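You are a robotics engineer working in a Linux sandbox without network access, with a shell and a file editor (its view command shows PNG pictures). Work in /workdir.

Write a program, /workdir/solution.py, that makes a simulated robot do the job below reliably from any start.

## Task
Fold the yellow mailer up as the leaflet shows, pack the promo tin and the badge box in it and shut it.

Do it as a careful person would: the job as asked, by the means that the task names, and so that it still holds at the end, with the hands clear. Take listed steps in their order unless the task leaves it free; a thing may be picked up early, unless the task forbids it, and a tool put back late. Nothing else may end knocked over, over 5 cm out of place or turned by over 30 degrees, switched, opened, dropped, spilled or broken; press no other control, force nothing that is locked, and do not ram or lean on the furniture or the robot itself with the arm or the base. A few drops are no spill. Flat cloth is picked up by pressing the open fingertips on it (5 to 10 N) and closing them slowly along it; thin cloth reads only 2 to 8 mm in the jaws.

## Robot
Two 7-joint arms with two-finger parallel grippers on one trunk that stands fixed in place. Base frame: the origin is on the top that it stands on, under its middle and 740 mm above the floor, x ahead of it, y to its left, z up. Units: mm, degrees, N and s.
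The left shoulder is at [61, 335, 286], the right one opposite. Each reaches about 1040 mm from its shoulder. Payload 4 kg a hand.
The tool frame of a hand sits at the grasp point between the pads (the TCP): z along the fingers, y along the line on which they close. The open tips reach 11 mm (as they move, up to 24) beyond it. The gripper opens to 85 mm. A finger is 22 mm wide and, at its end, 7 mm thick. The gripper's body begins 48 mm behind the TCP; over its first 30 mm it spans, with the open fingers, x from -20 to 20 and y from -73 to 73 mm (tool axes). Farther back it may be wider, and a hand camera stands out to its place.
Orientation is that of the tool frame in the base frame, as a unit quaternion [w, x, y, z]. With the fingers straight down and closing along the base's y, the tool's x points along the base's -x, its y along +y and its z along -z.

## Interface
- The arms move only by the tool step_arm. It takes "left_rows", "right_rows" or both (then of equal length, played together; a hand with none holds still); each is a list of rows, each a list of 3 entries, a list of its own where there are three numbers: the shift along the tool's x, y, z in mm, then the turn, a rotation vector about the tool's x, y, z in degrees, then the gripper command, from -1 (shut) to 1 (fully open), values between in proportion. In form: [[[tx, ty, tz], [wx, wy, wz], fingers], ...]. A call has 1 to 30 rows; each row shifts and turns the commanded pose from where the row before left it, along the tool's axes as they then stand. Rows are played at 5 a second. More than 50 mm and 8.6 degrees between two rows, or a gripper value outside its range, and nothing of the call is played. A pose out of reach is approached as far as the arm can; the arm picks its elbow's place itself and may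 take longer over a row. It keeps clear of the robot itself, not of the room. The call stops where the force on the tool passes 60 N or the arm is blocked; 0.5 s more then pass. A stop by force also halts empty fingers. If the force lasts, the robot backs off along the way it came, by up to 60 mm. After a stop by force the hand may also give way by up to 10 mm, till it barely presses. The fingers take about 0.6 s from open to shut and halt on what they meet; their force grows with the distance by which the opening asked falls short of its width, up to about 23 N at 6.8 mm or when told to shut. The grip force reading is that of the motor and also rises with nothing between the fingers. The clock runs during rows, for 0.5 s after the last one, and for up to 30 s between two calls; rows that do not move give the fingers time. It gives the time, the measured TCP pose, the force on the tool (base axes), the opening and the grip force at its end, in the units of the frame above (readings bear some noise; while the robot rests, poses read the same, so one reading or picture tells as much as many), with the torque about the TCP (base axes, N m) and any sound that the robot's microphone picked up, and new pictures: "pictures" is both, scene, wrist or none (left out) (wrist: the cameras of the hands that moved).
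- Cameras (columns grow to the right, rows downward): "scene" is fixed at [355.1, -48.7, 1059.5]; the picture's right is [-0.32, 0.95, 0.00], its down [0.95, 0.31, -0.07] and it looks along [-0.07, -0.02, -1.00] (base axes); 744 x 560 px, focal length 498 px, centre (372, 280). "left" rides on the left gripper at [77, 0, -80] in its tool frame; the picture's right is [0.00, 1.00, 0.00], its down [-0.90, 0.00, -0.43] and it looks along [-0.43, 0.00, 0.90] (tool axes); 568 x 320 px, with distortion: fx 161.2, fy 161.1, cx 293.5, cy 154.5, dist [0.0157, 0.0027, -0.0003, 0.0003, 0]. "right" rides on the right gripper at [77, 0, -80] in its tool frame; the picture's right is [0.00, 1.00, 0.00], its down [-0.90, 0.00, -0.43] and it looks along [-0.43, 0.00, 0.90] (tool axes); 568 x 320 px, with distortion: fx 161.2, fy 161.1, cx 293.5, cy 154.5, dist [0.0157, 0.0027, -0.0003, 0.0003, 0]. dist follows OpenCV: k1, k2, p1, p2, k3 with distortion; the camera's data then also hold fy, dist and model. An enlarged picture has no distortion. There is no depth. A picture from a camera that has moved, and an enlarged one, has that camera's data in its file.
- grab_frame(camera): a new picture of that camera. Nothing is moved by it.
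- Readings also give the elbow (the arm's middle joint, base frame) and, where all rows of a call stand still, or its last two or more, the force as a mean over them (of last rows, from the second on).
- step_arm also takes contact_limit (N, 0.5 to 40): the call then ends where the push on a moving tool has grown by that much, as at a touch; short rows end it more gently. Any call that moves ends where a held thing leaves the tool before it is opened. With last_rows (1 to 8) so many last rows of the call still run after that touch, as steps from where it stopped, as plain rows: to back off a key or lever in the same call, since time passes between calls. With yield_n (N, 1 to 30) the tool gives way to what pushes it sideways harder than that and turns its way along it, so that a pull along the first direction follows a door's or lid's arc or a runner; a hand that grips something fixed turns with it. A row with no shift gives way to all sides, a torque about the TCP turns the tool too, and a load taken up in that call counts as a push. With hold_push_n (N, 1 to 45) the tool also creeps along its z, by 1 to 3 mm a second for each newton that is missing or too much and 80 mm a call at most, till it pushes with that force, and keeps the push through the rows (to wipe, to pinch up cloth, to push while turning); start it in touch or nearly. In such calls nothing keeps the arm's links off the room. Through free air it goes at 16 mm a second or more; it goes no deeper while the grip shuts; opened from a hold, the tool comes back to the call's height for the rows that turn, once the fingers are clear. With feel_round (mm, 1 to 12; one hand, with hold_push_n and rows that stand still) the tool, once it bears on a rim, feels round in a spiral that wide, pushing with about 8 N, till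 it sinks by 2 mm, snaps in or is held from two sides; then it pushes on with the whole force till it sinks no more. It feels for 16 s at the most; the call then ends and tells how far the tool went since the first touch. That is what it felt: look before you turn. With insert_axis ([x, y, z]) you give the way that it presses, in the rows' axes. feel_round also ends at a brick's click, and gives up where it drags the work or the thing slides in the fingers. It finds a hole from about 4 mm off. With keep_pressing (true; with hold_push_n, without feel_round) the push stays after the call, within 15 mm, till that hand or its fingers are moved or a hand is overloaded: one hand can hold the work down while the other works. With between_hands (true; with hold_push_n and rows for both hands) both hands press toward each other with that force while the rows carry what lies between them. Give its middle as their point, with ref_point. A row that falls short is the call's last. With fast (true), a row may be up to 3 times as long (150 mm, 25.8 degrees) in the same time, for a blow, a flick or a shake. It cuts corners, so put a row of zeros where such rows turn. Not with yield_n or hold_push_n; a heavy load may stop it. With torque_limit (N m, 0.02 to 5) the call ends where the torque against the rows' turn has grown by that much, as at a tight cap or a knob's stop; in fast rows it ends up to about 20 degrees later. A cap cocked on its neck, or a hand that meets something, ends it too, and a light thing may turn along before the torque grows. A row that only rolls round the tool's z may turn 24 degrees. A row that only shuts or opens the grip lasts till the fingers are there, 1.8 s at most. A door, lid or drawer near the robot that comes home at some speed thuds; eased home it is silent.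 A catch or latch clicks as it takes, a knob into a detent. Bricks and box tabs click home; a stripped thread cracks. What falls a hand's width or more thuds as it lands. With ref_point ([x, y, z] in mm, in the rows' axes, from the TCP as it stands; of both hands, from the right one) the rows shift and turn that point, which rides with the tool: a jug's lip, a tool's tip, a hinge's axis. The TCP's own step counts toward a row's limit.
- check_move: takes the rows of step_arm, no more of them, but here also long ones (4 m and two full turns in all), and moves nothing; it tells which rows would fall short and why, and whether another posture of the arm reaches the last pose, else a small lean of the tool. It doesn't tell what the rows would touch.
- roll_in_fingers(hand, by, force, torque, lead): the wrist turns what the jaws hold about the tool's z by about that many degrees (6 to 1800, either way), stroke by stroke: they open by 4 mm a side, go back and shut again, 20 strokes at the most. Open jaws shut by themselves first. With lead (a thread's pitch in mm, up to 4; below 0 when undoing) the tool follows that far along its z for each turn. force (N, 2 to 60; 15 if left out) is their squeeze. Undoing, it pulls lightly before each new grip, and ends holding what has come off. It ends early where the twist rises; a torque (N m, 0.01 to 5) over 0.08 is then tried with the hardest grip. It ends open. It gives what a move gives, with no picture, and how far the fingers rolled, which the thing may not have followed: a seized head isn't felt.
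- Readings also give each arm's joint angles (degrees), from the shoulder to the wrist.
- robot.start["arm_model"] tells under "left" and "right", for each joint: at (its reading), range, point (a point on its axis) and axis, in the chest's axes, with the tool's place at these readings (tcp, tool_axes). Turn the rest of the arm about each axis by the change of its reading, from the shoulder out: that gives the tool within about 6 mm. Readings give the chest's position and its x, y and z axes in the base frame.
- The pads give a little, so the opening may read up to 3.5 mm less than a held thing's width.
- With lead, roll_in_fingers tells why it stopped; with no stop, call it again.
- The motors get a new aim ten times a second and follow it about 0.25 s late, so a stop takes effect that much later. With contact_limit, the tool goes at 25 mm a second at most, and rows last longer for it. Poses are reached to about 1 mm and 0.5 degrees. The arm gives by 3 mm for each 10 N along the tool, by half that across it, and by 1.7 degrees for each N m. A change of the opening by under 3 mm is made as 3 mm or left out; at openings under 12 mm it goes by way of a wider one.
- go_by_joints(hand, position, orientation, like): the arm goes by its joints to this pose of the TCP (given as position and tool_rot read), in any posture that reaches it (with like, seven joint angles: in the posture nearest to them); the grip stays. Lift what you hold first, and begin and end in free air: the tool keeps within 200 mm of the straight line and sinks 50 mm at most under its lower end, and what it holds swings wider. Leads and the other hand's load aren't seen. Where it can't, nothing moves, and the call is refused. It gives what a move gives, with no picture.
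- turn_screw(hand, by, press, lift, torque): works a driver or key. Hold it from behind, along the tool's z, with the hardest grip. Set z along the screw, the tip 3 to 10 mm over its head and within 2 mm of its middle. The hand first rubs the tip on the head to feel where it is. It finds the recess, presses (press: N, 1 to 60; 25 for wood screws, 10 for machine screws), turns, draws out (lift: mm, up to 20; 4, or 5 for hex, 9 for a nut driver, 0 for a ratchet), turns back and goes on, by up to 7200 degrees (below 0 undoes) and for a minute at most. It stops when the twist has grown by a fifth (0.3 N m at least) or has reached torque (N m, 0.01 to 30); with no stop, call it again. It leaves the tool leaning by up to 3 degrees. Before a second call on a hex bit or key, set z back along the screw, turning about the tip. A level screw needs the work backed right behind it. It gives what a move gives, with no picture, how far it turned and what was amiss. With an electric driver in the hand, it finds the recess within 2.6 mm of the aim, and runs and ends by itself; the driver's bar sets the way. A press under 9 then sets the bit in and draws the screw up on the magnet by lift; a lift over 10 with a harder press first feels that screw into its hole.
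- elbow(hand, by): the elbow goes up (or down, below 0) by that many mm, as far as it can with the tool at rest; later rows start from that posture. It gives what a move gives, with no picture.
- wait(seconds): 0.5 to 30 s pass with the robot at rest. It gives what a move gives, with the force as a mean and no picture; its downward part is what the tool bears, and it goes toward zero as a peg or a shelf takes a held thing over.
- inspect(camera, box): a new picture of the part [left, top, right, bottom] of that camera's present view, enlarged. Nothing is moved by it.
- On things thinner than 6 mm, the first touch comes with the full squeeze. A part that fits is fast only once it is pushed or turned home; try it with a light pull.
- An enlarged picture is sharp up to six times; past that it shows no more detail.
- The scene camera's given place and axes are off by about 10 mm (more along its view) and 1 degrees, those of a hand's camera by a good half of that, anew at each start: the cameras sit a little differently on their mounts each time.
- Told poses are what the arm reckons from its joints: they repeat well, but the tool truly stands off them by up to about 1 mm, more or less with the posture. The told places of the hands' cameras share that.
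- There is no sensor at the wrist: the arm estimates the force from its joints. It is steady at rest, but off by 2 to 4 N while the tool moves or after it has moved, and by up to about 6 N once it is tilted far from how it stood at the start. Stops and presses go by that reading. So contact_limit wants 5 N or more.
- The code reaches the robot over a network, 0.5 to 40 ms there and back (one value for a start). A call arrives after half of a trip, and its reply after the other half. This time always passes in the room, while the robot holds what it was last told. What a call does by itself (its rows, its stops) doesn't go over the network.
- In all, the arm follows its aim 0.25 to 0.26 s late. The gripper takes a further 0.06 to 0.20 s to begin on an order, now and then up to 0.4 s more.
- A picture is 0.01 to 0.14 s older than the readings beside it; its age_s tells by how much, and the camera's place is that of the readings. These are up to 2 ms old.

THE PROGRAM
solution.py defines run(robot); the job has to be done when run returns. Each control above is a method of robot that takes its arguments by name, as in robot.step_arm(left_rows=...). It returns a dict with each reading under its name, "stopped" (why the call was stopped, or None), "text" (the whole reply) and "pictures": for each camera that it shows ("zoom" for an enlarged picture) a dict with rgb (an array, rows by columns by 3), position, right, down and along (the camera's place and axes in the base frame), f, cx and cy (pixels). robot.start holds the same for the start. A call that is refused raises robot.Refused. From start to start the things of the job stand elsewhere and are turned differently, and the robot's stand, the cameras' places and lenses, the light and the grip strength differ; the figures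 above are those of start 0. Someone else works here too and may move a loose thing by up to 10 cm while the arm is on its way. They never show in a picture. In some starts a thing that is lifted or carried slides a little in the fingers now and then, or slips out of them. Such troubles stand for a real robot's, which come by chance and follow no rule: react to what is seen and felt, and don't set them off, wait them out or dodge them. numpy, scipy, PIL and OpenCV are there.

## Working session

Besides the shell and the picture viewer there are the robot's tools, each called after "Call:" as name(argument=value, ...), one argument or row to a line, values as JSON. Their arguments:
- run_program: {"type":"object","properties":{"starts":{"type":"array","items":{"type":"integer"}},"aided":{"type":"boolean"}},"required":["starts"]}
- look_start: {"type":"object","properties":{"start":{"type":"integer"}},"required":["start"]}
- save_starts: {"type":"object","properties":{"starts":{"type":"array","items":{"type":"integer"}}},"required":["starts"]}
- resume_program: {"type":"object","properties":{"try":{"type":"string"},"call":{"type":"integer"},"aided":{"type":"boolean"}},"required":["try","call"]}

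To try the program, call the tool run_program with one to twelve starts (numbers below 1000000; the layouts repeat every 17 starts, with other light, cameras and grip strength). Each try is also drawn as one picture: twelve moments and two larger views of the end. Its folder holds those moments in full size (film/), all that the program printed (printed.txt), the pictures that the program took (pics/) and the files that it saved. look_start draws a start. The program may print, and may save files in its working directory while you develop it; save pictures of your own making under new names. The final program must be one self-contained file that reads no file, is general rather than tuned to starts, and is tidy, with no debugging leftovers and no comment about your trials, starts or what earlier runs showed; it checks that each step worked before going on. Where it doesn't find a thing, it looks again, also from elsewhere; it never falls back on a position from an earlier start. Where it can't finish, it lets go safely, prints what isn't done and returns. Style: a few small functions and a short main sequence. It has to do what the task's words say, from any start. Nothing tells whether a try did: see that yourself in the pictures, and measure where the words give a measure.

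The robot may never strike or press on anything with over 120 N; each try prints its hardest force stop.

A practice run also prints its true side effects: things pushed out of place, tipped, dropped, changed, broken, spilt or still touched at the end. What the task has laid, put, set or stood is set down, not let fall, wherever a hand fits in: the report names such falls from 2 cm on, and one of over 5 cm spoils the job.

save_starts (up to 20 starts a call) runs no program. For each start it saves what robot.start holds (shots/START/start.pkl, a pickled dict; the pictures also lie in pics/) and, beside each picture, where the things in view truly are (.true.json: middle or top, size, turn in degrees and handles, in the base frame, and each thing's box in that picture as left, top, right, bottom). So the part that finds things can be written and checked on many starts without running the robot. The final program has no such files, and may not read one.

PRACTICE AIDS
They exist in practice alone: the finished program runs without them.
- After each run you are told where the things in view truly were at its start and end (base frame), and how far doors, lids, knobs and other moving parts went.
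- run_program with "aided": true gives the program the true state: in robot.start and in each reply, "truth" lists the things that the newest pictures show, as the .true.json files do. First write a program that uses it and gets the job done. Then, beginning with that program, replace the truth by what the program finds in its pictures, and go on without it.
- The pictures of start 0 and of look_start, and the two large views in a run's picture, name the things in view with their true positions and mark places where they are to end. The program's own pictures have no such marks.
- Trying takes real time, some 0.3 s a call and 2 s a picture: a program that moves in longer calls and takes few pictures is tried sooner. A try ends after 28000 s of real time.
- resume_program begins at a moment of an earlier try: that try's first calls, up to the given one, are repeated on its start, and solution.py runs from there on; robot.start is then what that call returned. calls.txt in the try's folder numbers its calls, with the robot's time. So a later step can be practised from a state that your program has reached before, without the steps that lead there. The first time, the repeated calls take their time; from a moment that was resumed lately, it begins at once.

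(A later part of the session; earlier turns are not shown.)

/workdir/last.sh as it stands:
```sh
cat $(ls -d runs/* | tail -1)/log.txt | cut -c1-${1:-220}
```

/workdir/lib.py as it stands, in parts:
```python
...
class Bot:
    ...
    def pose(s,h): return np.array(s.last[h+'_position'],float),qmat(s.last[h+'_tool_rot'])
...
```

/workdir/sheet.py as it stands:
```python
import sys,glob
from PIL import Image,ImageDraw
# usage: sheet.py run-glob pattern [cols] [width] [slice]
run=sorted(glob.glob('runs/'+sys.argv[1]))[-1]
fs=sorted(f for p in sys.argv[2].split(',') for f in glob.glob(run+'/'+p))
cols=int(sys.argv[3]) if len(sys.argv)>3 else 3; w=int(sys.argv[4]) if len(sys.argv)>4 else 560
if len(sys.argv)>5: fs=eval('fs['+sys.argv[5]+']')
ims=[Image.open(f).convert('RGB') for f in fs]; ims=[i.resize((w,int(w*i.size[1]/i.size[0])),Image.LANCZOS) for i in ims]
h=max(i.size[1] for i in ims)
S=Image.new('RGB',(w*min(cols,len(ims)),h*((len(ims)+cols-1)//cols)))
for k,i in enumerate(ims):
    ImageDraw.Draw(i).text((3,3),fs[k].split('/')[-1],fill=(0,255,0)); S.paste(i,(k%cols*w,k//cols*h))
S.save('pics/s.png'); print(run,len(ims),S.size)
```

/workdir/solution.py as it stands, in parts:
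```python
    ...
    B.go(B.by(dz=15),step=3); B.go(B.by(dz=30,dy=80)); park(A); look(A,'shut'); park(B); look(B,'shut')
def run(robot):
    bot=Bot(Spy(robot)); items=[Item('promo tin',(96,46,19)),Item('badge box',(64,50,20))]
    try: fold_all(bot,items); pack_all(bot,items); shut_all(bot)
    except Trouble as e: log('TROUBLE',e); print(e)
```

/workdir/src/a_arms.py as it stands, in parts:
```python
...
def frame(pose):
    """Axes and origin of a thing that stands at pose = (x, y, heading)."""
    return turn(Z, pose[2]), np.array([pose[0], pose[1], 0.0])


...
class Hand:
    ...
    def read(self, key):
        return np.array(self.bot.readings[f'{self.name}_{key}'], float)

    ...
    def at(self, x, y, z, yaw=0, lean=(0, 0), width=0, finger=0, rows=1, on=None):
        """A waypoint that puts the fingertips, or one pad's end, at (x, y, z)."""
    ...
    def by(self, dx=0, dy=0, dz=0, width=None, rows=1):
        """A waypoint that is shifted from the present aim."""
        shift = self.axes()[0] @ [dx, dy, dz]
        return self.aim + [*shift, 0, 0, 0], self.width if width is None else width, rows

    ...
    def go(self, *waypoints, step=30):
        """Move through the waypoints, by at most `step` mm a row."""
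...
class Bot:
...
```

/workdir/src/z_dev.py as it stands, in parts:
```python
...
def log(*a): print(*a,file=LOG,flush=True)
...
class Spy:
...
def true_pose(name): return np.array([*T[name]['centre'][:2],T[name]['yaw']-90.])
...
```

Call:
run_program(
  starts=[3],
  aided=true,
)

```text
start 3: the program ran to its end; ended at 358 s after 187 calls; force stops 0; side effects: mailer left back ear is still touched; mailer right side is still touched; mailer right inner is still touched; mailer left front ear is still touched; mailer left dust is still touched; picture: runs/035_start3/film.png
truly, at the start (base frame, mm): yellow mailer middle [228.0, -77.0, 2.0], turned 103.0 degrees; promo tin middle [152.0, 239.0, 10.0], turned -137.0 degrees; yellow mailer inside top [224.0, -78.0, 3.0], turned 103.0 degrees; badge box middle [205.0, -372.0, 10.0], turned -47.0 degrees; yellow mailer right front ear middle [288.0, 57.0, 2.0], turned to -0.0 degrees (shut 90.0, open 0.0); yellow mailer front wall middle [316.0, -56.0, 2.0], turned to 0.0 degrees (shut 90.0, open 0.0); yellow mailer left front ear middle [342.0, -169.0, 2.0], turned to -0.0 degrees (shut 90.0, open 0.0); yellow mailer right outer wall middle [199.0, 45.0, 2.0], turned to -0.0 degrees (shut 90.0, open 0.0); yellow mailer right wall top middle [191.0, 79.0, 2.0], turned to 0.0 degrees (shut 90.0, open 0.0); yellow mailer right inner wall middle [183.0, 112.0, 2.0], turned to 0.0 degrees (shut 90.0, open 0.0); yellow mailer left inner wall middle [273.0, -266.0, 2.0], turned to 0.0 degrees (shut 90.0, open 0.0); yellow mailer left outer wall middle [257.0, -198.0, 2.0], turned to -0.0 degrees (shut 90.0, open 0.0); yellow mailer left wall top middle [265.0, -232.0, 2.0], turned to 0.0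 degrees (shut 90.0, open 0.0); yellow mailer right back ear middle [114.0, 15.0, 2.0], turned to 0.0 degrees (shut 90.0, open 0.0); yellow mailer back wall middle [140.0, -98.0, 2.0], turned to -0.0 degrees (shut 90.0, open 0.0)
truly, at the end (base frame, mm): yellow mailer middle [337.0, -24.0, 2.0], turned -88.0 degrees; promo tin middle [152.0, 239.0, 10.0], turned -137.0 degrees; yellow mailer inside top [341.0, -24.0, 3.0], turned -88.0 degrees; badge box middle [205.0, -372.0, 10.0], turned -47.0 degrees; yellow mailer right wall top middle [341.0, -114.0, 66.0], turned to 60.1 degrees (shut 90.0, open 0.0); yellow mailer right inner wall middle [341.0, -111.0, 37.0], turned to 119.5 degrees (shut 90.0, open 0.0); yellow mailer right outer wall middle [341.0, -117.0, 33.0], turned to 90.4 degrees (shut 90.0, open 0.0); yellow mailer right front ear middle [309.0, -115.0, 31.0], turned to 90.0 degrees (shut 90.0, open 0.0); yellow mailer left back ear middle [366.0, 68.0, 31.0], turned to 87.6 degrees (shut 90.0, open 0.0); yellow mailer left front ear middle [302.0, 65.0, 31.0], turned to 87.6 degrees (shut 90.0, open 0.0); yellow mailer left outer wall middle [333.0, 92.0, 23.0], turned to 42.8 degrees (shut 90.0, open 0.0); yellow mailer right back ear middle [373.0, -113.0, 31.0], turned to 90.0 degrees (shut 90.0, open 0.0); yellow mailer left wall top middle [332.0, 118.0, 47.0], turned to 2.6 degrees (shut 90.0, open 0.0); yellow mailer left inner wall middle [331.0, 133.0, 77.0], turned to 19.6 degrees (shut 90.0, open 0.0); yellow mailer left lid wing middle [392.0, 83.0, 123.0], turned to -1.5 degrees (shut 90.0, open 0.0); yellow mailer right lid wing middle [400.0, -127.0, 123.0], turned to -1.5 degrees (shut 90.0, open 0.0)
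truly, parts that move: yellow mailer right front ear turns from 90 (shut) to 0 (open) degrees: -0 at the start, -0 to 172 on the way, 90 at the end; yellow mailer front wall turns from 90 (shut) to 0 (open) degrees: 0 at the start, 0 to 116.7 on the way, 91.4 at the end; yellow mailer left front ear turns from 90 (shut) to 0 (open) degrees: -0 at the start, -0 to 171.5 on the way, 87.6 at the end; yellow mailer right outer wall turns from 90 (shut) to 0 (open) degrees: -0 at the start, -0.1 to 103.1 on the way, 90.4 at the end; yellow mailer right wall top turns from 90 (shut) to 0 (open) degrees: 0 at the start, -0.2 to 67.8 on the way, 60.1 at the end; yellow mailer right inner wall turns from 90 (shut) to 0 (open) degrees: 0 at the start, 0 to 132.8 on the way, 119.5 at the end; yellow mailer left inner wall turns from 90 (shut) to 0 (open) degrees: 0 at the start, 0 to 46.5 on the way, 19.6 at the end; yellow mailer left outer wall turns from 90 (shut) to 0 (open) degrees: -0 at the start, -0.1 to 103.2 on the way, 42.8 at the end
the right hand found nothing to press on
```

```bash
cd /workdir && ls runs | tail -2 && sh last.sh 170
```

```text
034_start3
035_start3
#7 fold_all+7 L[-26.8 -30.1 230.9] F[0.4 1.2 -0.6]   
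#10 fold_all+7 L[-53.5 12.3 231.1] F[1.2 -1.4 0.6]   
#13 fold_all+7 L[-10.7 38.9 231.2] F[-0.2 0.3 0.6]   
#16 fold_all+8 L[253.4 329.2 248.4] F[-0.2 -0.7 -0.1]   
#17 fold_all+7 R[-11.9 -38.6 229.3] F[0.6 1.3 -1.0]   
#20 fold_all+7 R[-53.1 -12.5 228.5] F[0.1 -0.5 -1.0]   
#23 fold_all+7 R[-27.7 29.6 229.4] F[-0.2 -0.7 -1.6]   
#26 fold_all+8 R[117.1 256.6 248.2] F[-0.2 -1.3 -0.4]   
== start 
#30 hold_floor+1 L[-30.3 13.4 9.0] F[1.9 -0.7 1.1]   
#35 hold_floor+2 L[-30.0 13.2 2.5] F[2.2 0.7 41.6]  bear True 
#36 fold_front_wall+3 R[113.5 25.6 2.6] F[-1.7 0.1 -0.3] w30.0 (42)  
#39 fold_front_wall+3 R[114.1 25.5 1.6] F[-1.6 0.7 4.0] w30.0 (42) bear True 
#44 fold_front_wall+3 R[103.7 26.0 1.5] F[16.2 2.0 -0.5] w33.5 (42) bear True 
#45 fold_front_wall+4 R[89.3 25.9 40.3] F[14.5 2.5 3.1] w33.1 (42)  fw=39
#46 fold_front_wall+5 R[118.7 25.3 9.5] F[0.2 0.9 -0.3] w30.0 (42)  fw=14
#47 fold_front_wall+9 R[20.9 25.5 55.1] F[3.4 1.1 -1.5] w30.8 (42)  fw=117
#48 fold_front_wall+10 R[75.2 25.5 43.7] F[-1.0 -0.5 0.2] w30.0 (42)  fw=58
#49 fold_front_wall+11 R[110.0 119.8 198.1] F[0.1 0.2 -1.5] (42)  
== front fw=58
#52 fold_all+14 L[191.6 373.7 249.5] F[0.0 0.2 0.3]   M[0,2,2|0|0]
route [[243.0, -70.0, 18.0], [323.0, -20.0, 55.0], [323.0, -20.0, 96.0], [323.0, -20.0, 138.0], [323.0, -20.0, 180.0]]
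#53 drag+6 R[75.0 -34.5 29.6] F[0.5 0.9 -0.2] w40.2   M[0,2,2|0|0]
#54 drag+7 R[75.5 -35.0 31.4] F[0.6 0.4 -0.2] w2.7   fw=62 M[0,2,2|0|0]
#55 drag+11 R[59.2 -34.8 35.5] F[0.5 0.0 -1.4] w2.7   fw=90
#57 drag+15 R[59.7 -34.7 35.1] F[0.7 1.3 -0.7] w2.7   M[-0,2,2|0|0]
#58 drag+16 R[81.9 -35.1 35.7] F[0.3 -0.6 -0.2] w27.3   fw=58 M[-10,3,2|0|0]
#59 drag+17 R[82.2 -35.3 165.4] F[1.0 0.6 -2.2] w40.2   M[-10,3,2|0|0]
#60 park+2 R[-20.0 219.9 198.4] F[1.7 -1.5 -1.0]   M[-10,3,2|0|0]
== turned fw=58 M[-10,3,2|0|0]
#63 park+2 L[-19.9 219.3 199.8] F[-1.6 -0.3 0.7]   
== turned 
#66 hold_floor+1 L[33.5 69.0 8.3] F[-0.2 -0.5 0.5]   
#69 hold_floor+2 L[33.1 69.2 5.0] F[1.1 2.5 29.9]  bear True 
#70 fold_back_wall+2 R[-253.2 109.1 -18.0] F[-1.3 1.5 -1.4] (30)  
#71 fold_back_wall+7 R[-252.2 50.4 -30.8] F[-1.5 1.3 -2.7] (30)  
#72 fold_back_wall+8 R[1.3 58.4 175.1] F[-3.3 1.3 -0.9] (30)  bw=108 lid=8 M[-2,-1,2|2|0]
#73 fold_back_wall+9 R[-219.8 52.0 87.2] F[-0.3 2.2 -1.6] (30)  bw=47 lid=1 M[-2,-1,2|2|0]
#74 fold_back_wall+10 R[-18.9 219.5 198.4] F[-0.5 -0.4 -1.2] (30)  M[-2,-1,2|2|0]
== back bw=47 fw=58 M[-2,-1,2|2|0]
#77 fold_ear+6 R[-121.0 126.9 2.5] F[0.4 0.9 -1.1] (29)  bw=41
#78 fold_ear+7 R[-58.1 50.0 24.6] F[1.1 1.2 0.1] (30)  bw=39 rbe=164
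#79 fold_ear+8 R[-43.9 124.8 98.5] F[1.5 -0.2 -2.3] (29)  rbe=83
#80 park+2 R[-17.9 219.7 198.4] F[-0.3 -1.2 -0.2] (29)  
== ear bw=39 fw=58 rbe=83
#83 fold_ear+6 R[123.3 127.7 3.5] F[0.0 3.1 3.1] (30)  
#84 fold_ear+7 R[60.3 50.2 24.4] F[-1.5 0.7 -0.5] (29)  fw=47 rfe=172
#85 fold_ear+8 R[46.7 124.5 97.8] F[-0.5 -0.6 -2.1] (29)  rfe=88
#86 park+2 R[-18.3 219.8 198.0] F[0.5 -1.7 -0.3] (29)  
== ear bw=39 fw=47 rbe=83 rfe=88
#89 hold_floor+1 R[1.4 61.3 5.1] F[-0.0 -0.1 0.0] (29)  
#92 hold_floor+2 R[1.2 61.5 2.7] F[1.6 1.6 26.0] (29) bear True 
#93 park+2 L[-19.4 220.0 199.5] F[-1.1 -0.7 0.5] (27)  
#94 fold_ear+6 L[-121.3 127.3 4.0] F[-0.4 1.3 -0.2] (26)  
#95 fold_ear+7 L[-58.5 50.3 26.3] F[0.9 1.1 -0.3] (26)  lbe=164
#96 fold_ear+8 L[-44.2 125.1 99.7] F[-1.1 -1.0 -0.6] (26)  lbe=83
#97 park+2 L[-18.9 220.5 200.0] F[0.3 0.3 -0.1] (26)  
== ear bw=38 fw=47 lbe=83 rbe=83 rfe=88
#100 fold_ear+6 L[123.4 127.5 5.0] F[0.2 0.3 -0.1] (26)  
#101 fold_ear+7 L[59.4 50.0 26.4] F[-1.7 1.5 0.6] (26)  fw=50 lfe=172
#102 fold_ear+8 L[45.4 125.1 100.6] F[-0.1 -0.1 0.4] (26)  lfe=87
#103 park+2 L[-19.2 220.0 200.0] F[-0.2 -1.1 -0.8] (26)  
== ear bw=38 fw=50 lbe=83 lfe=87 rbe=83 rfe=88
#106 raise_side+3 L[1.4 215.5 3.7] F[-0.3 -0.2 1.0] w30.0 (26)  
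#109 raise_side+3 L[1.1 215.5 2.4] F[-0.8 -0.1 4.2] w30.0 (26) bear True 
#114 raise_side+3 L[0.9 207.3 2.3] F[-1.1 7.9 3.5] w31.6 (26) bear True 
#115 raise_side+4 L[0.9 179.2 59.5] F[1.1 7.1 6.7] w31.2 (26)  liw=46 lwt=11
#116 raise_side+5 L[1.2 249.8 8.1] F[-0.5 0.5 -0.7] (26)  liw=18 lwt=1
#117 raise_side+10 L[1.5 186.2 55.0] F[-0.4 2.2 -1.6] (26)  liw=35 low=19 lwt=10
#118 raise_side+11 L[0.6 45.4 89.0] F[-2.2 2.1 1.1] (26)  lbe=107 lfe=110 low=103
#119 raise_side+12 L[0.6 166.8 77.0] F[-1.1 -0.3 -0.3] (26)  lbe=83 lfe=87 liw=20 low=49 lwt=3
#120 raise_side+13 L[-18.3 220.1 199.3] F[0.4 -1.0 0.9] (26)  
== side bw=38 fw=50 lbe=83 lfe=87 liw=20 rbe=83 rfe=88
#123 hold_floor+1 L[0.6 61.4 7.4] F[-0.8 -0.7 0.5] (26)  
#126 hold_floor+2 L[0.4 61.1 2.8] F[-0.8 3.1 27.9] (26) bear True 
#127 park+2 R[-18.7 219.9 198.0] F[-0.5 -0.4 -1.9] (28)  
#128 raise_side+3 R[1.3 216.1 2.6] F[-0.5 -0.4 0.0] w30.0 (28)  
#130 raise_side+3 R[1.0 216.3 2.4] F[0.3 -0.1 5.2] w30.0 (28) bear True 
#136 raise_side+3 R[0.7 206.9 2.0] F[0.7 7.3 4.7] w31.6 (28) bear True 
#137 raise_side+4 R[0.6 179.3 58.6] F[2.7 10.4 8.1] w31.6 (28)  riw=51 rwt=7
#138 raise_side+5 R[0.7 249.5 6.1] F[-0.4 0.3 -1.4] (28)  riw=21 rwt=-0
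#139 raise_side+10 R[1.5 186.2 53.2] F[-0.8 2.0 -4.2] (28)  riw=36 row=19 rwt=8
#140 raise_side+11 R[1.4 46.1 87.7] F[-0.2 2.1 0.0] (27)  rbe=107 rfe=110 riw=40 row=103
#141 raise_side+12 R[1.1 166.7 75.6] F[-0.6 -0.6 -1.1] (28)  rbe=83 rfe=88 riw=22 row=49 rwt=1
#142 raise_side+13 R[-18.3 218.8 197.6] F[-0.0 -1.0 -1.4] (28)  
== side bw=39 fw=50 lbe=83 lfe=87 liw=20 low=49 lwt=3 rbe=83 rfe=88 riw=22
#146 brace_walls+4 R[81.1 49.1 23.9] F[0.3 0.6 -0.3] w64.0 (28)  
#147 brace_walls+5 R[62.0 51.2 30.9] F[7.6 3.5 6.9] w8.2 (27)  fw=80 M[-3,0,2|2|0]
#148 brace_walls+12 L[0.9 63.0 129.7] F[-0.2 -0.3 -0.5] (8)  fw=90
#150 brace_walls+13 L[-63.1 92.8 72.6] F[-0.0 1.2 0.7] w17.9 (7)  
#154 brace_walls+15 L[-64.3 92.1 66.4] F[0.5 1.8 11.9] w18.7 (5) bear True bw=36
#155 brace_walls+17 L[-7.5 89.0 54.1] F[-0.8 0.6 4.3] w17.9 (7)  bw=88 lbe=86
#156 brace_walls+19 L[-3.2 88.3 51.8] F[-1.4 1.5 10.2] w17.6 (7)  bw=91 rbe=88
#159 brace_walls+20 L[-4.3 87.6 50.6] F[-1.2 2.1 21.5] w18.7 (5) bear True 
#160 brace_walls+21 R[60.1 49.5 168.6] F[0.4 0.1 -1.9] w24.2 (19)  low=43 lid=-5
#162 park+2 R[-18.5 220.3 197.1] F[0.8 -0.7 -0.4] (16)  fw=92
== braced bw=92 fw=92 lbe=88 lfe=88 liw=20 low=43 lwt=3 lid=-4 riw=22
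#165 roll_side+7 R[9.5 165.1 55.9] F[-0.5 2.0 -1.4] (16)  
#166 roll_side+8 R[9.0 68.2 58.2] F[0.7 -1.4 8.6] (16)  riw=58 row=90 rwt=66
#167 roll_side+10 R[9.5 208.2 60.5] F[-1.2 0.1 0.1] w71.0 (12)  rlw=-3 row=84 rwt=36
#169 roll_side+11 R[10.5 89.4 12.2] F[-0.8 -4.1 -2.1] w9.4 (13)  riw=113 row=90 rwt=67 M[0,0,3|0|1]
#170 roll_side+15 R[10.3 89.5 11.6] F[-1.7 -3.3 -1.5] w9.4 (13)  M[0,0,2|0|1]
#171 roll_side+16 R[9.9 89.8 4.9] F[2.7 0.6 26.4] w9.4 (12)  
#172 seat_side+4 R[8.1 90.7 70.6] F[-0.2 3.4 1.2] w9.0 (10)  riw=133 rwt=28 M[-1,5,6|0|3]
#178 seat_side+6 R[8.2 91.8 60.7] F[1.1 3.8 12.2] w9.4 (10) bear True rwt=33 M[-1,2,2|0|0]
#180 seat_side+6 R[8.2 91.7 60.5] F[2.4 5.4 21.9] w9.4 (10) bear True riw=130 M[-1,2,2|0|0]
#187 seat_side+6 R[7.4 91.6 36.3] F[-0.4 4.4 23.5] w9.4 (10) bear False riw=120 rwt=60 M[-1,2,2|0|0]
TROUBLE the right hand found nothing to press on
```

```bash
cd /workdir && cat runs/032_start3/log.txt | sed -E 's/ ([lr][bf]e|[lr]lw|lid|tf)=-?[0-9]+//g' | cut -c1-200; grep -n "pinch\|slide\|roll (8\|roll (7" runs/031_start3/log.txt runs/030_start3/log.txt | sed -E 's/ ([lr][bf]e|[lr]lw|lid|tf)=-?[0-9]+//g' | cut -c1-220
```

```text
over top t353 ([-3.0 -0.5 11.7]) R[5.3 88.0 66.8] F[-0.1 -0.9 7.3]  heard: click, click bw=90 liw=23 low=36 riw=98 row=90 rwt=81 M[0,0,2|0|0]
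seated t355 L[-6.4 -87.4 43.8] F[-2.8 -0.6 11.8] R[5.3 87.2 66.3] F[0.7 -0.6 18.2] bw=90 liw=23 low=36 riw=98 row=90 rwt=82 M[0,0,2|0|0]
seated t359 L[-6.4 -87.4 43.7] F[-2.8 -0.5 11.8] R[5.1 86.8 65.1] F[1.4 0.8 30.3] bw=90 liw=23 low=36 riw=86 row=90 rwt=94 M[0,0,2|0|0]
seated t361 L[-6.4 -87.4 43.7] F[-2.8 -0.5 11.6] R[5.0 86.6 65.0] F[1.7 1.7 45.0] bw=90 liw=23 low=36 riw=86 row=90 rwt=94 M[0,0,2|0|0]
free t372 L[-0.5 -231.1 165.4] F[-0.2 0.2 0.7] R[5.1 86.8 65.0] F[1.4 1.7 45.1] bw=89 fw=91 liw=23 riw=86 row=90 rwt=94 M[0,0,2|0|0]
to side t375 L[9.1 -167.2 54.0] F[-1.0 -2.0 1.1] ([1.6 1.7 45.1])   liw=36 low=33 lwt=6 riw=86 row=90 rwt=94 M[0,0,2|0|0]
break t380 L[9.9 -69.5 53.8] F[0.3 -0.7 5.2] ([1.6 1.6 45.0])   fw=91 liw=44 low=88 lwt=88 riw=86 row=90 rwt=94 M[0,0,2|0|0]
back t383 L[9.9 -181.6 85.2] F[-1.0 -0.3 -0.6] ([1.4 1.5 44.7])   bw=89 fw=91 liw=25 low=49 lwt=43 riw=86 row=90 rwt=94 M[0,0,2|0|0]
to side t385 L[9.0 -210.0 57.9] F[-0.9 0.8 1.0] w70.6 ([1.5 1.7 45.3])   bw=89 fw=91 liw=25 low=49 lwt=43 riw=86 row=90 rwt=94 M[0,0,2|0|0]
roll t395 L[10.6 -89.9 9.8] F[-1.4 4.5 1.0] w9.4 ([1.6 1.4 44.5])   bw=89 fw=91 liw=108 low=90 lwt=72 riw=86 row=90 rwt=94 M[0,0,2|0|0]
pinch t397 L[10.6 -89.9 9.7] F[-1.3 2.8 2.9] w9.4 ([1.4 1.5 44.9])   bw=89 fw=91 liw=108 low=90 lwt=72 riw=86 row=90 rwt=94 M[0,0,2|0|0]
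slide t399 L[10.2 -90.1 3.4] F[2.7 -4.5 30.6] w9.4 ([1.5 1.2 44.7])  heard: click, click bw=89 fw=91 liw=100 low=90 lwt=80 riw=86 row=90 rwt=94 M[-1,0,2|0|0]
over top t404 L[8.3 -91.2 67.6] F[-0.9 -0.8 2.6] ([1.2 1.4 44.7])   liw=99 low=90 lwt=80 riw=86 row=90 rwt=94 M[-1,0,2|0|0]
seated t407 L[8.1 -90.1 66.6] F[-0.3 -1.4 13.2] R[4.9 86.6 65.0] F[1.2 1.3 44.6] liw=99 low=90 lwt=80 riw=86 row=90 rwt=94 M[-1,0,2|0|0]
seated t411 L[8.3 -89.6 65.8] F[0.2 -2.2 24.1] R[4.9 86.6 65.0] F[1.0 1.3 44.5] liw=92 low=90 lwt=88 riw=86 row=90 rwt=94 M[-1,0,2|0|0]
seated t415 L[8.1 -89.6 65.3] F[1.7 -3.5 39.2] R[4.9 86.6 65.0] F[1.0 1.4 44.5] liw=87 low=90 lwt=94 riw=86 row=90 rwt=94 M[-1,0,2|0|0]
end t420 L[-0.2 -228.7 165.3] F[-0.8 0.6 -0.4] R[-1.7 232.6 162.8] F[-0.5 -1.3 -0.7] liw=87 low=90 lwt=93 riw=86 row=90 rwt=93 M[0,0,2|0|0]
runs/030_start3/log.txt:15:roll (74, 12, 21, 0) t336 ([-1.7 -0.8 13.4]) R[7.9 83.4 12.0] F[-1.6 -2.6 -1.5] w21.1   fw=91 liw=23 low=36 riw=91 row=89 rwt=76 M[0,0,2|0|0]
runs/030_start3/log.txt:16:roll (80, 13, 15, 0) t337 ([-1.2 -2.0 5.6]) R[8.3 87.1 13.1] F[0.1 -0.4 -1.3] w14.8 in row 2 (right hand): the held thing left the tool; the commanded pose is now the measured one  fw=90 liw=23
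runs/030_start3/log.txt:17:roll (80, 13, 15, 0) t338 ([-2.3 -0.5 11.6]) R[8.3 87.0 13.1] F[-0.0 -0.1 -1.1] w14.8   fw=91 liw=23 low=36 riw=104 row=90 rwt=70 M[0,0,2|0|0]
runs/030_start3/log.txt:18:roll (86, 14, 9, 0) t339 ([-2.5 -0.8 11.5]) R[7.8 89.7 14.0] F[0.7 -1.4 -1.8] w9.4   fw=91 liw=23 low=36 riw=111 row=90 rwt=69 M[-1,0,2|0|0]
runs/030_start3/log.txt:19:pinch t341 ([-2.4 -0.4 11.5]) R[7.9 89.9 13.4] F[1.0 -0.2 -1.8] w9.4   fw=91 liw=23 low=36 riw=110 row=90 rwt=70 M[0,0,2|0|0]
```

```bash
cd /workdir && sed -n 160,172p runs/035_start3/calls.txt | cut -c1-150; python3 - <<'E'
s=open('src/exp.py').read()
i=s.index('def run(')
open('src/chain.py','w').write(s[:i])
open('src/full.py','w').write(s[i:])
d=open('src/z_dev.py').read()
d+='''def resumed(robot):
    bot=Bot(Spy(robot)); bot.robot.grab_frame(camera='scene'); bot.mailer.pose=true_pose('yellow mailer')
    if abs(bot.mailer.pose[2])>90:
        for h in bot.hands: h.side=-h.sign
    return bot
def zoom(bot,P,half=62,cam='scene'):
    p=bot.robot.grab_frame(camera=cam)['pictures'][cam]; A,c=frame(bot.mailer.pose); d=c+A@P-p['position']; z=d@p['along']
    u,v=p['cx']+p['f']*(d@p['right'])/z,p['cy']+p['f']*(d@p['down'])/z; h,w=p['rgb'].shape[:2]
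    u=min(max(u,half),w-half); hh=half*h/w; v=min(max(v,hh),h-hh)
    bot.robot.inspect(camera=cam,box=[int(u-half),int(v-hh),int(u+half),int(v+hh)])
def exact(*names): return ' '.join(f"{n[:12]}={T[n]['now']:.1f}" for n in names if n in SEEN)
'''
open('src/z_dev.py','w').write(d)
E
cat > mk.sh <<'E'
cat src/a_arms.py src/b_see.py src/c_steps.py src/z_dev.py src/chain.py ${1:-src/exp.py} > solution.py; python3 -c "import ast;ast.parse(open('solution.py').read())"
E
cat > src/exp.py <<'E'
def run(robot):
    bot=resumed(robot); hand=bot.hands[1]; hand.width=70
    def hook(y, z, width, lean, rows=2): return hand.at(8, y, z, 0, (3, lean), width, 1, rows)
    ex=lambda:log('      ',exact('right outer wall','right wall top','right inner wall'))
    hand.go(*[hook(*point) for point in ((150, 88, 70, 20), (120, 98, 70, 14), (90, 100, 70, 8), (62, 93, 70, 3), (46, 80, 70, 0), (39, 64, 70, 0),(39, 50, 62, 0), (42, 38, 54, 0))], step=6); ex()
    for p in ((47, 26, 48, 0), (57, 16, 38, 0), (65, 12, 30, 0), (74, 12, 21, 0),(80, 16, 15, 0), (85, 20, 10, 0)): hand.go(hook(*p),step=6); ex()
    hand.go(hand.at(8, 89.7, 20, 0, (3, 0), rows=6)); ex(); zoom(bot,np.array([31,86,5]),50,'right')
    for k in range(8): hand.go(hand.by(dz=-3),step=2); ex()
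    zoom(bot,np.array([31,86,5]),50,'right')
    hand.go(hand.by(width=14,rows=4)); ex(); zoom(bot,np.array([31,86,5]),50,'right')
E
sh mk.sh
```

```text
160 303.2 s step_arm
161 309.7 s step_arm
162 313.6 s step_arm
163 313.7 s grab_frame
164 313.7 s grab_frame
165 316.4 s step_arm
166 321.5 s step_arm
167 325.4 s step_arm
168 331.9 s step_arm
169 335.4 s step_arm
170 337.4 s step_arm
171 339.7 s step_arm
172 344.6 s step_arm
```

Call:
resume_program(
  try="035_start3",
  call=167,
  aided=true,
)

```text
start 3: the program ran to its end; ended at 351 s after 25 calls; force stops 0; side effects: mailer left front ear is still touched; mailer left back ear is still touched; mailer right inner is still touched; mailer left dust is still touched; picture: runs/036_start3/film.png
truly, at the start (base frame, mm): yellow mailer middle [228.0, -77.0, 2.0], turned 103.0 degrees; promo tin middle [152.0, 239.0, 10.0], turned -137.0 degrees; yellow mailer inside top [224.0, -78.0, 3.0], turned 103.0 degrees; badge box middle [205.0, -372.0, 10.0], turned -47.0 degrees; yellow mailer right front ear middle [288.0, 57.0, 2.0], turned to -0.0 degrees (shut 90.0, open 0.0); yellow mailer front wall middle [316.0, -56.0, 2.0], turned to 0.0 degrees (shut 90.0, open 0.0); yellow mailer left front ear middle [342.0, -169.0, 2.0], turned to -0.0 degrees (shut 90.0, open 0.0); yellow mailer right outer wall middle [199.0, 45.0, 2.0], turned to -0.0 degrees (shut 90.0, open 0.0); yellow mailer right wall top middle [191.0, 79.0, 2.0], turned to 0.0 degrees (shut 90.0, open 0.0); yellow mailer right inner wall middle [183.0, 112.0, 2.0], turned to 0.0 degrees (shut 90.0, open 0.0); yellow mailer left inner wall middle [273.0, -266.0, 2.0], turned to 0.0 degrees (shut 90.0, open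 0.0); yellow mailer left outer wall middle [257.0, -198.0, 2.0], turned to -0.0 degrees (shut 90.0, open 0.0); yellow mailer left wall top middle [265.0, -232.0, 2.0], turned to 0.0 degrees (shut 90.0, open 0.0); yellow mailer right back ear middle [114.0, 15.0, 2.0], turned to 0.0 degrees (shut 90.0, open 0.0); yellow mailer back wall middle [140.0, -98.0, 2.0], turned to -0.0 degrees (shut 90.0, open 0.0)
truly, at the end (base frame, mm): yellow mailer middle [336.0, -23.0, 2.0], turned -88.0 degrees; promo tin middle [152.0, 239.0, 10.0], turned -137.0 degrees; yellow mailer inside top [340.0, -23.0, 3.0], turned -88.0 degrees; yellow mailer right outer wall middle [339.0, -116.0, 33.0], turned to 89.9 degrees (shut 90.0, open 0.0); yellow mailer right inner wall middle [339.0, -109.0, 36.0], turned to 111.4 degrees (shut 90.0, open 0.0); yellow mailer right front ear middle [307.0, -114.0, 31.0], turned to 89.6 degrees (shut 90.0, open 0.0); yellow mailer right wall top middle [339.0, -113.0, 66.0], turned to 65.8 degrees (shut 90.0, open 0.0); yellow mailer left back ear middle [365.0, 68.0, 31.0], turned to 88.7 degrees (shut 90.0, open 0.0); yellow mailer left front ear middle [301.0, 67.0, 31.0], turned to 88.2 degrees (shut 90.0, open 0.0); yellow mailer left outer wall middle [332.0, 93.0, 23.0], turned to 43.0 degrees (shut 90.0, open 0.0); yellow mailer left wall top middle [331.0, 119.0, 47.0], turned to 2.6 degrees (shut 90.0, open 0.0); yellow mailer left inner wall middle [331.0, 134.0, 78.0], turned to 19.7 degrees (shut 90.0, open 0.0); yellow mailer left lid wing middle [392.0, 84.0, 123.0], turned to -1.5 degrees (shut 90.0, open 0.0); yellow mailer front wall middle [278.0, -25.0, 33.0], turned to 91.4 degrees (shut 90.0, open 0.0); yellow mailer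 back wall middle [394.0, -21.0, 33.0], turned to 91.4 degrees (shut 90.0, open 0.0); yellow mailer right lid wing middle [399.0, -126.0, 123.0], turned to -1.4 degrees (shut 90.0, open 0.0)
truly, parts that move: yellow mailer right front ear turns from 90 (shut) to 0 (open) degrees: -0 at the start, -0 to 172 on the way, 89.6 at the end; yellow mailer front wall turns from 90 (shut) to 0 (open) degrees: 0 at the start, 0 to 116.7 on the way, 91.4 at the end; yellow mailer left front ear turns from 90 (shut) to 0 (open) degrees: -0 at the start, -0 to 171.5 on the way, 88.2 at the end; yellow mailer right outer wall turns from 90 (shut) to 0 (open) degrees: -0 at the start, -0.1 to 103.1 on the way, 89.9 at the end; yellow mailer right wall top turns from 90 (shut) to 0 (open) degrees: 0 at the start, -0.2 to 68.2 on the way, 65.8 at the end; yellow mailer right inner wall turns from 90 (shut) to 0 (open) degrees: 0 at the start, 0 to 112.1 on the way, 111.4 at the end; yellow mailer left inner wall turns from 90 (shut) to 0 (open) degrees: 0 at the start, 0 to 46.5 on the way, 19.7 at the end; yellow mailer left outer wall turns from 90 (shut) to 0 (open) degrees: -0 at the start, -0.1 to 103.2 on the way, 43 at the end
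```

```bash
cd /workdir && sh last.sh 170; rm -f pics/s.png; python3 sheet.py '*' 'pics/*zoom.png' 3 568
```

```text
#3 run+4 R[7.8 69.5 34.7] F[1.0 1.3 1.7] w55.0 (13)  fw=91 lbe=90 lfe=89 liw=20 low=43 lwt=3 rbe=90 rfe=90 riw=60 row=88
       right outer =87.7 right inner =59.7
#4 run+5 R[7.6 70.9 23.5] F[-0.3 -1.4 -0.8] w48.8 (13)  bw=91 riw=69
       right outer =89.2 right inner =68.7
#5 run+5 R[8.1 75.6 15.3] F[-0.8 -1.8 2.0] w37.8 (13)  riw=82
       right outer =90.0 right inner =81.8
#6 run+5 R[7.9 79.7 12.2] F[0.2 -2.2 0.9] w30.4 (13)  riw=90
       right outer =89.9 right inner =90.4
#7 run+5 R[8.4 84.1 12.8] F[-0.1 -2.4 -1.7] w20.3 (13)  riw=100
       right outer =89.9 right inner =99.8
#8 run+5 R[7.6 87.7 16.3] F[0.6 -1.5 -2.2] w14.8 (12)  riw=107 M[0,0,3|0|1]
       right outer =89.9 right inner =106.8
#9 run+5 R[8.2 89.8 20.4] F[1.2 -3.6 -3.1] w10.5 (12)  riw=112 M[0,0,4|0|1]
       right outer =90.1 right inner =112.0
#10 run+6 R[7.8 90.1 19.9] F[-0.2 -2.5 -2.3] w9.4 (12)  M[0,1,3|0|1]
       right outer =90.1 right inner =112.1
#13 run+7 R[7.9 90.7 16.7] F[0.2 -0.0 0.4] w9.4 (12)  rwt=68
       right outer =90.1 right wall t=68.0 right inner =112.0
#14 run+7 R[8.0 90.8 16.2] F[0.5 0.8 5.1] w9.4 (12)  
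       right outer =90.1 right wall t=68.0 right inner =112.0
#15 run+7 R[7.8 90.5 16.3] F[1.9 1.8 12.1] w9.4 (12)  
       right outer =90.1 right wall t=68.0 right inner =112.0
#16 run+7 R[7.8 90.5 16.3] F[2.7 3.2 19.8] w9.4 (12)  
       right outer =90.1 right wall t=68.0 right inner =112.0
#17 run+7 R[7.3 90.5 13.7] F[3.1 4.2 23.1] w9.4 (12)  
       right outer =90.1 right wall t=68.0 right inner =112.0
#18 run+7 R[7.5 90.5 11.2] F[1.1 4.8 22.7] w9.4 (12)  
       right outer =90.1 right wall t=68.1 right inner =111.9
#19 run+7 R[7.1 90.6 7.7] F[2.5 5.0 22.4] w9.4 (12)  
       right outer =90.1 right wall t=68.1 right inner =111.9
#20 run+7 R[6.7 90.6 4.9] F[1.0 2.9 22.1] w9.4 (12)  
       right outer =90.1 right wall t=68.2 right inner =111.8
#23 run+9 R[6.8 90.4 5.0] F[-0.8 -1.6 -0.5] w14.4 (12)  
       right outer =89.9 right wall t=65.8 right inner =111.4
runs/036_start3 3 (1704, 319)
```

View /workdir/pics/s.png

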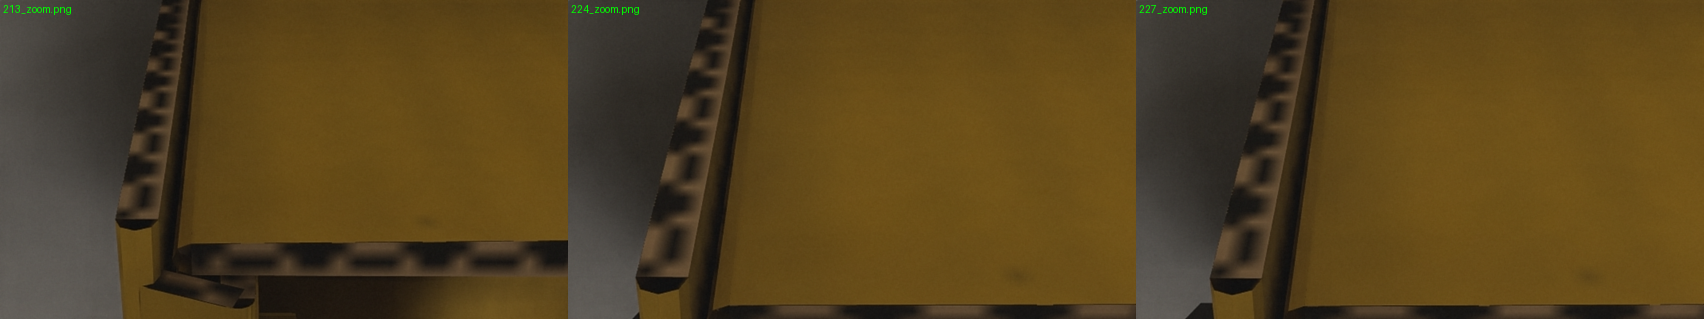

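```bash
cd /workdir && cat > src/exp.py <<'E'
def run(robot):
    bot=resumed(robot); hand=bot.hands[1]
    def push(y, z, lean): return hand.at(8, y, z, 0, (3, lean))
    def hook(y, z, width, lean, rows=2): return hand.at(8, y, z, 0, (3, lean), width, 1, rows)
    ex=lambda:log('      ',exact('right outer wall','right wall top','right inner wall'))
    hand.go(push(215, 170, 28), push(200, 58, 28), push(165, 58, 28))
    hand.go(*[push(*point) for point in ((137, 77, 20), (112, 85, 12), (89, 82, 5))], step=6); ex()
    for p in ((82,79,0),(78,74,0),(76,68,0),(76,63,0),(76,59,0),(76,56,0)): hand.go(push(*p),step=4); ex()
    hand.go(push(76, 75, 0), push(90, 90, 5), push(130, 95, 15), push(180, 90, 20), hook(178, 82, 70, 20, 4), step=12); ex()
    for p in ((150, 88, 70, 20), (120, 98, 70, 14), (90, 100, 70, 8), (62, 93, 70, 3), (46, 80, 70, 0), (39, 64, 70, 0),(39, 50, 62, 0), (42, 38, 54, 0),(47, 26, 48, 0), (57, 18, 38, 0), (65, 16, 30, 0), (74, 16, 21, 0),(80, 16, 15, 0), (85, 16, 10, 0)): hand.go(hook(*p),step=6); ex()
    hand.go(hand.at(8, 89.7, 16, 0, (3, 0), rows=6)); ex()
    for k in range(6): hand.go(hand.by(dz=-3),step=2); ex()
    hand.go(hand.by(width=20,rows=4)); ex()
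E
sed -i 's/f"{n\[:12\]}={T\[n\]\[.now.\]:.1f}" for n in names if n in SEEN/f"{T[n]['"'"'now'"'"']:.1f}" if n in SEEN else "-" for n in names/' src/z_dev.py; tail -1 src/z_dev.py; sh mk.sh
```

```text
def exact(*names): return ' '.join(f"{T[n]['now']:.1f}" if n in SEEN else "-" for n in names)
```

Call:
resume_program(
  try="035_start3",
  call=164,
  aided=true,
)

```text
start 3: the program ran to its end; ended at 355 s after 32 calls; force stops 0; side effects: mailer left front ear is still touched; mailer left back ear is still touched; mailer right inner is still touched; mailer left dust is still touched; picture: runs/037_start3/film.png
truly, at the start (base frame, mm): yellow mailer middle [228.0, -77.0, 2.0], turned 103.0 degrees; promo tin middle [152.0, 239.0, 10.0], turned -137.0 degrees; yellow mailer inside top [224.0, -78.0, 3.0], turned 103.0 degrees; badge box middle [205.0, -372.0, 10.0], turned -47.0 degrees; yellow mailer right front ear middle [288.0, 57.0, 2.0], turned to -0.0 degrees (shut 90.0, open 0.0); yellow mailer front wall middle [316.0, -56.0, 2.0], turned to 0.0 degrees (shut 90.0, open 0.0); yellow mailer left front ear middle [342.0, -169.0, 2.0], turned to -0.0 degrees (shut 90.0, open 0.0); yellow mailer right outer wall middle [199.0, 45.0, 2.0], turned to -0.0 degrees (shut 90.0, open 0.0); yellow mailer right wall top middle [191.0, 79.0, 2.0], turned to 0.0 degrees (shut 90.0, open 0.0); yellow mailer right inner wall middle [183.0, 112.0, 2.0], turned to 0.0 degrees (shut 90.0, open 0.0); yellow mailer left inner wall middle [273.0, -266.0, 2.0], turned to 0.0 degrees (shut 90.0, open 0.0); yellow mailer left outer wall middle [257.0, -198.0, 2.0], turned to -0.0 degrees (shut 90.0, open 0.0); yellow mailer left wall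 top middle [265.0, -232.0, 2.0], turned to 0.0 degrees (shut 90.0, open 0.0); yellow mailer right back ear middle [114.0, 15.0, 2.0], turned to 0.0 degrees (shut 90.0, open 0.0); yellow mailer back wall middle [140.0, -98.0, 2.0], turned to -0.0 degrees (shut 90.0, open 0.0)
truly, at the end (base frame, mm): yellow mailer middle [336.0, -23.0, 2.0], turned -88.0 degrees; promo tin middle [152.0, 239.0, 10.0], turned -137.0 degrees; yellow mailer inside top [340.0, -23.0, 3.0], turned -88.0 degrees; yellow mailer right outer wall middle [339.0, -116.0, 33.0], turned to 89.8 degrees (shut 90.0, open 0.0); yellow mailer right inner wall middle [339.0, -107.0, 36.0], turned to 108.0 degrees (shut 90.0, open 0.0); yellow mailer right front ear middle [307.0, -114.0, 31.0], turned to 89.6 degrees (shut 90.0, open 0.0); yellow mailer right wall top middle [339.0, -113.0, 66.0], turned to 66.1 degrees (shut 90.0, open 0.0); yellow mailer left back ear middle [365.0, 69.0, 31.0], turned to 89.1 degrees (shut 90.0, open 0.0); yellow mailer left front ear middle [301.0, 67.0, 31.0], turned to 88.6 degrees (shut 90.0, open 0.0); yellow mailer left outer wall middle [332.0, 94.0, 23.0], turned to 43.0 degrees (shut 90.0, open 0.0); yellow mailer left wall top middle [332.0, 119.0, 47.0], turned to 2.6 degrees (shut 90.0, open 0.0); yellow mailer left inner wall middle [331.0, 134.0, 78.0], turned to 19.7 degrees (shut 90.0, open 0.0); yellow mailer left lid wing middle [392.0, 84.0, 123.0], turned to -1.5 degrees (shut 90.0, open 0.0); yellow mailer front wall middle [278.0, -25.0, 33.0], turned to 91.4 degrees (shut 90.0, open 0.0); yellow mailer back wall middle [394.0, -21.0, 33.0], turned to 91.4 degrees (shut 90.0, open 0.0); yellow mailer right lid wing middle [398.0, -126.0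, 123.0], turned to -1.3 degrees (shut 90.0, open 0.0)
truly, parts that move: yellow mailer right front ear turns from 90 (shut) to 0 (open) degrees: -0 at the start, -0 to 172 on the way, 89.6 at the end; yellow mailer front wall turns from 90 (shut) to 0 (open) degrees: 0 at the start, 0 to 116.7 on the way, 91.4 at the end; yellow mailer left front ear turns from 90 (shut) to 0 (open) degrees: -0 at the start, -0 to 171.5 on the way, 88.6 at the end; yellow mailer right outer wall turns from 90 (shut) to 0 (open) degrees: -0 at the start, -0.1 to 103.1 on the way, 89.8 at the end; yellow mailer right wall top turns from 90 (shut) to 0 (open) degrees: 0 at the start, -0.2 to 70.6 on the way, 66.1 at the end; yellow mailer right inner wall turns from 90 (shut) to 0 (open) degrees: 0 at the start, 0 to 111.1 on the way, 108 at the end; yellow mailer left inner wall turns from 90 (shut) to 0 (open) degrees: 0 at the start, 0 to 46.5 on the way, 19.7 at the end; yellow mailer left outer wall turns from 90 (shut) to 0 (open) degrees: -0 at the start, -0.1 to 103.2 on the way, 43 at the end
```

```bash
cd /workdir && sh last.sh 150 | awk '/^  +[-0-9]/{printf "%s\n",$0;next}{printf "%s",$0}'
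```

```text
#2 run+5 R[8.6 164.3 58.3] F[0.2 1.1 -1.5] (16)  lbe=88 lfe=88 liw=20 low=43 lwt=3 rbe=88 rfe=88 riw=23 row=49#3 run+6 R[9.0 91.5 81.6] F[1.3 5.8 0.9] (16)  riw=40 rlw=-4 row=86 rwt=10       86.3 10.0 39.9
#4 run+7 R[8.9 83.6 79.0] F[0.2 6.5 1.6] (15)  riw=44 row=90 rwt=14       90.4 14.2 44.4
#5 run+7 R[8.4 79.7 75.3] F[0.7 5.5 5.2] (16)  riw=48 rwt=26       90.4 26.0 48.3
#6 run+7 R[8.4 76.4 70.4] F[-0.6 2.6 7.3] (15)  rwt=43       90.4 43.2 49.1
#7 run+7 R[8.2 75.5 67.6] F[0.9 1.4 12.1] (16)  riw=44 rwt=56       90.4 55.8 44.4
#8 run+7 R[8.2 74.4 63.9] F[1.5 0.7 13.1] (16)  riw=48 rwt=66       90.3 66.5 48.0
#9 run+7 R[8.0 73.1 61.5] F[2.2 -1.0 13.4] (16)  riw=56       90.2 67.8 56.5
#10 run+8 R[8.5 208.2 63.1] F[-0.2 0.3 -0.6] w71.0 (12)  bw=92 fw=92 lid=-4 riw=26 row=49 rwt=33       49.3 33.2 26.1
#11 run+9 R[7.6 180.5 68.8] F[0.4 1.4 -1.1] w71.0 (12)         49.3 33.2 26.1
#12 run+9 R[8.5 152.3 81.7] F[0.7 1.2 -1.4] w71.0 (12)  row=54       54.5 34.1 26.1
#13 run+9 R[7.6 123.5 87.7] F[0.2 1.5 -0.8] w71.0 (12)  row=68 rwt=37       68.2 37.3 27.9
#14 run+9 R[8.7 96.3 83.2] F[-0.4 2.6 0.0] w71.0 (12)  riw=33 row=78 rwt=44       77.6 43.9 33.3
#15 run+9 R[8.2 81.3 72.2] F[0.3 0.8 0.4] w71.0 (12)  riw=40 rwt=51       80.1 51.2 39.7
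#16 run+9 R[8.1 74.1 55.8] F[0.4 0.2 0.5] w71.0 (12)  riw=46 row=82 rwt=58       82.4 58.1 45.9
#17 run+9 R[8.4 71.7 45.1] F[0.5 2.7 2.7] w62.4 (14)  riw=54 rwt=62       82.2 62.5 53.7
#18 run+9 R[8.1 69.4 34.3] F[0.3 0.5 2.6] w53.4 (13)  riw=57 row=88 rwt=68       88.1 68.4 56.9
#19 run+9 R[8.8 71.0 23.9] F[0.1 0.5 1.1] w49.1 (13)  riw=68       89.9 68.0 67.8
#20 run+9 R[8.5 76.5 17.3] F[0.4 -1.0 1.5] w37.4 (13)  riw=79       89.7 70.6 79.4
#21 run+9 R[8.7 79.6 16.1] F[-2.0 -1.6 1.4] w30.0 (13)  riw=87       89.7 70.3 87.1
#22 run+9 R[9.1 85.1 15.6] F[0.5 -3.1 -0.7] w21.4 (13)  riw=98       89.7 70.0 97.9
#23 run+9 R[8.7 87.9 16.6] F[0.5 -3.5 -1.8] w13.7 (13)  riw=105       89.7 70.0 105.3
#24 run+9 R[8.3 89.4 16.2] F[0.2 -5.4 -1.5] w10.5 (13)  riw=109       89.9 69.3 109.0
#25 run+10 R[8.7 90.2 15.8] F[0.2 -3.0 0.1] w9.4 (13)         90.0 69.1 111.0
#26 run+11 R[8.7 90.2 15.8] F[0.8 -2.3 6.4] w9.4 (13)         90.0 69.0 111.0
#27 run+11 R[8.7 90.2 15.8] F[1.9 -0.9 14.2] w9.4 (13)         90.0 69.0 111.1
#28 run+11 R[8.6 90.2 15.7] F[2.9 0.4 21.6] w9.4 (12)         90.0 69.0 111.1
#29 run+11 R[8.3 90.2 12.9] F[1.4 1.4 22.2] w9.4 (13)         90.0 69.0 111.1
#30 run+11 R[8.1 90.0 10.1] F[1.3 0.7 23.3] w9.4 (12)         90.0 69.0 111.0
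#31 run+11 R[8.0 90.3 7.2] F[0.9 1.0 23.9] w9.4 (12)         90.0 69.0 111.0
#32 run+12 R[8.2 90.1 7.4] F[-0.5 -0.5 0.1] w20.3 (13)         89.8 66.1 108.0
```

```bash
cd /workdir && cat > src/exp.py <<'E'
def run(robot):
    bot=resumed(robot); B,hand=bot.hands; B.width=18
    def push(y, z, lean): return hand.at(8, y, z, 0, (3, lean))
    def hook(y, z, width, lean, rows=2): return hand.at(8, y, z, 0, (3, lean), width, 1, rows)
    ex=lambda:log('      ',exact('right outer wall','right wall top','right inner wall','front wall','back wall'))
    hand.go(push(215, 170, 28), push(200, 58, 28), push(165, 58, 28))
    hand.go(*[push(*point) for point in ((137, 77, 20), (112, 85, 12), (89, 82, 5),(82,79,0),(78,74,0),(76,68,0),(76,63,0),(76,59,0))], step=6); ex()
    zoom(bot,np.array([57,88,65]),47,'right'); zoom(bot,np.array([-57,88,65]),47,'right')
    for k in range(7): B.go(B.by(dz=.8,rows=2)); ex()
    hand.go(push(76,56,0)); ex()
    zoom(bot,np.array([57,88,65]),47,'right'); zoom(bot,np.array([-57,88,65]),47,'right')
E
sh mk.sh
```

```text
(no output)
```

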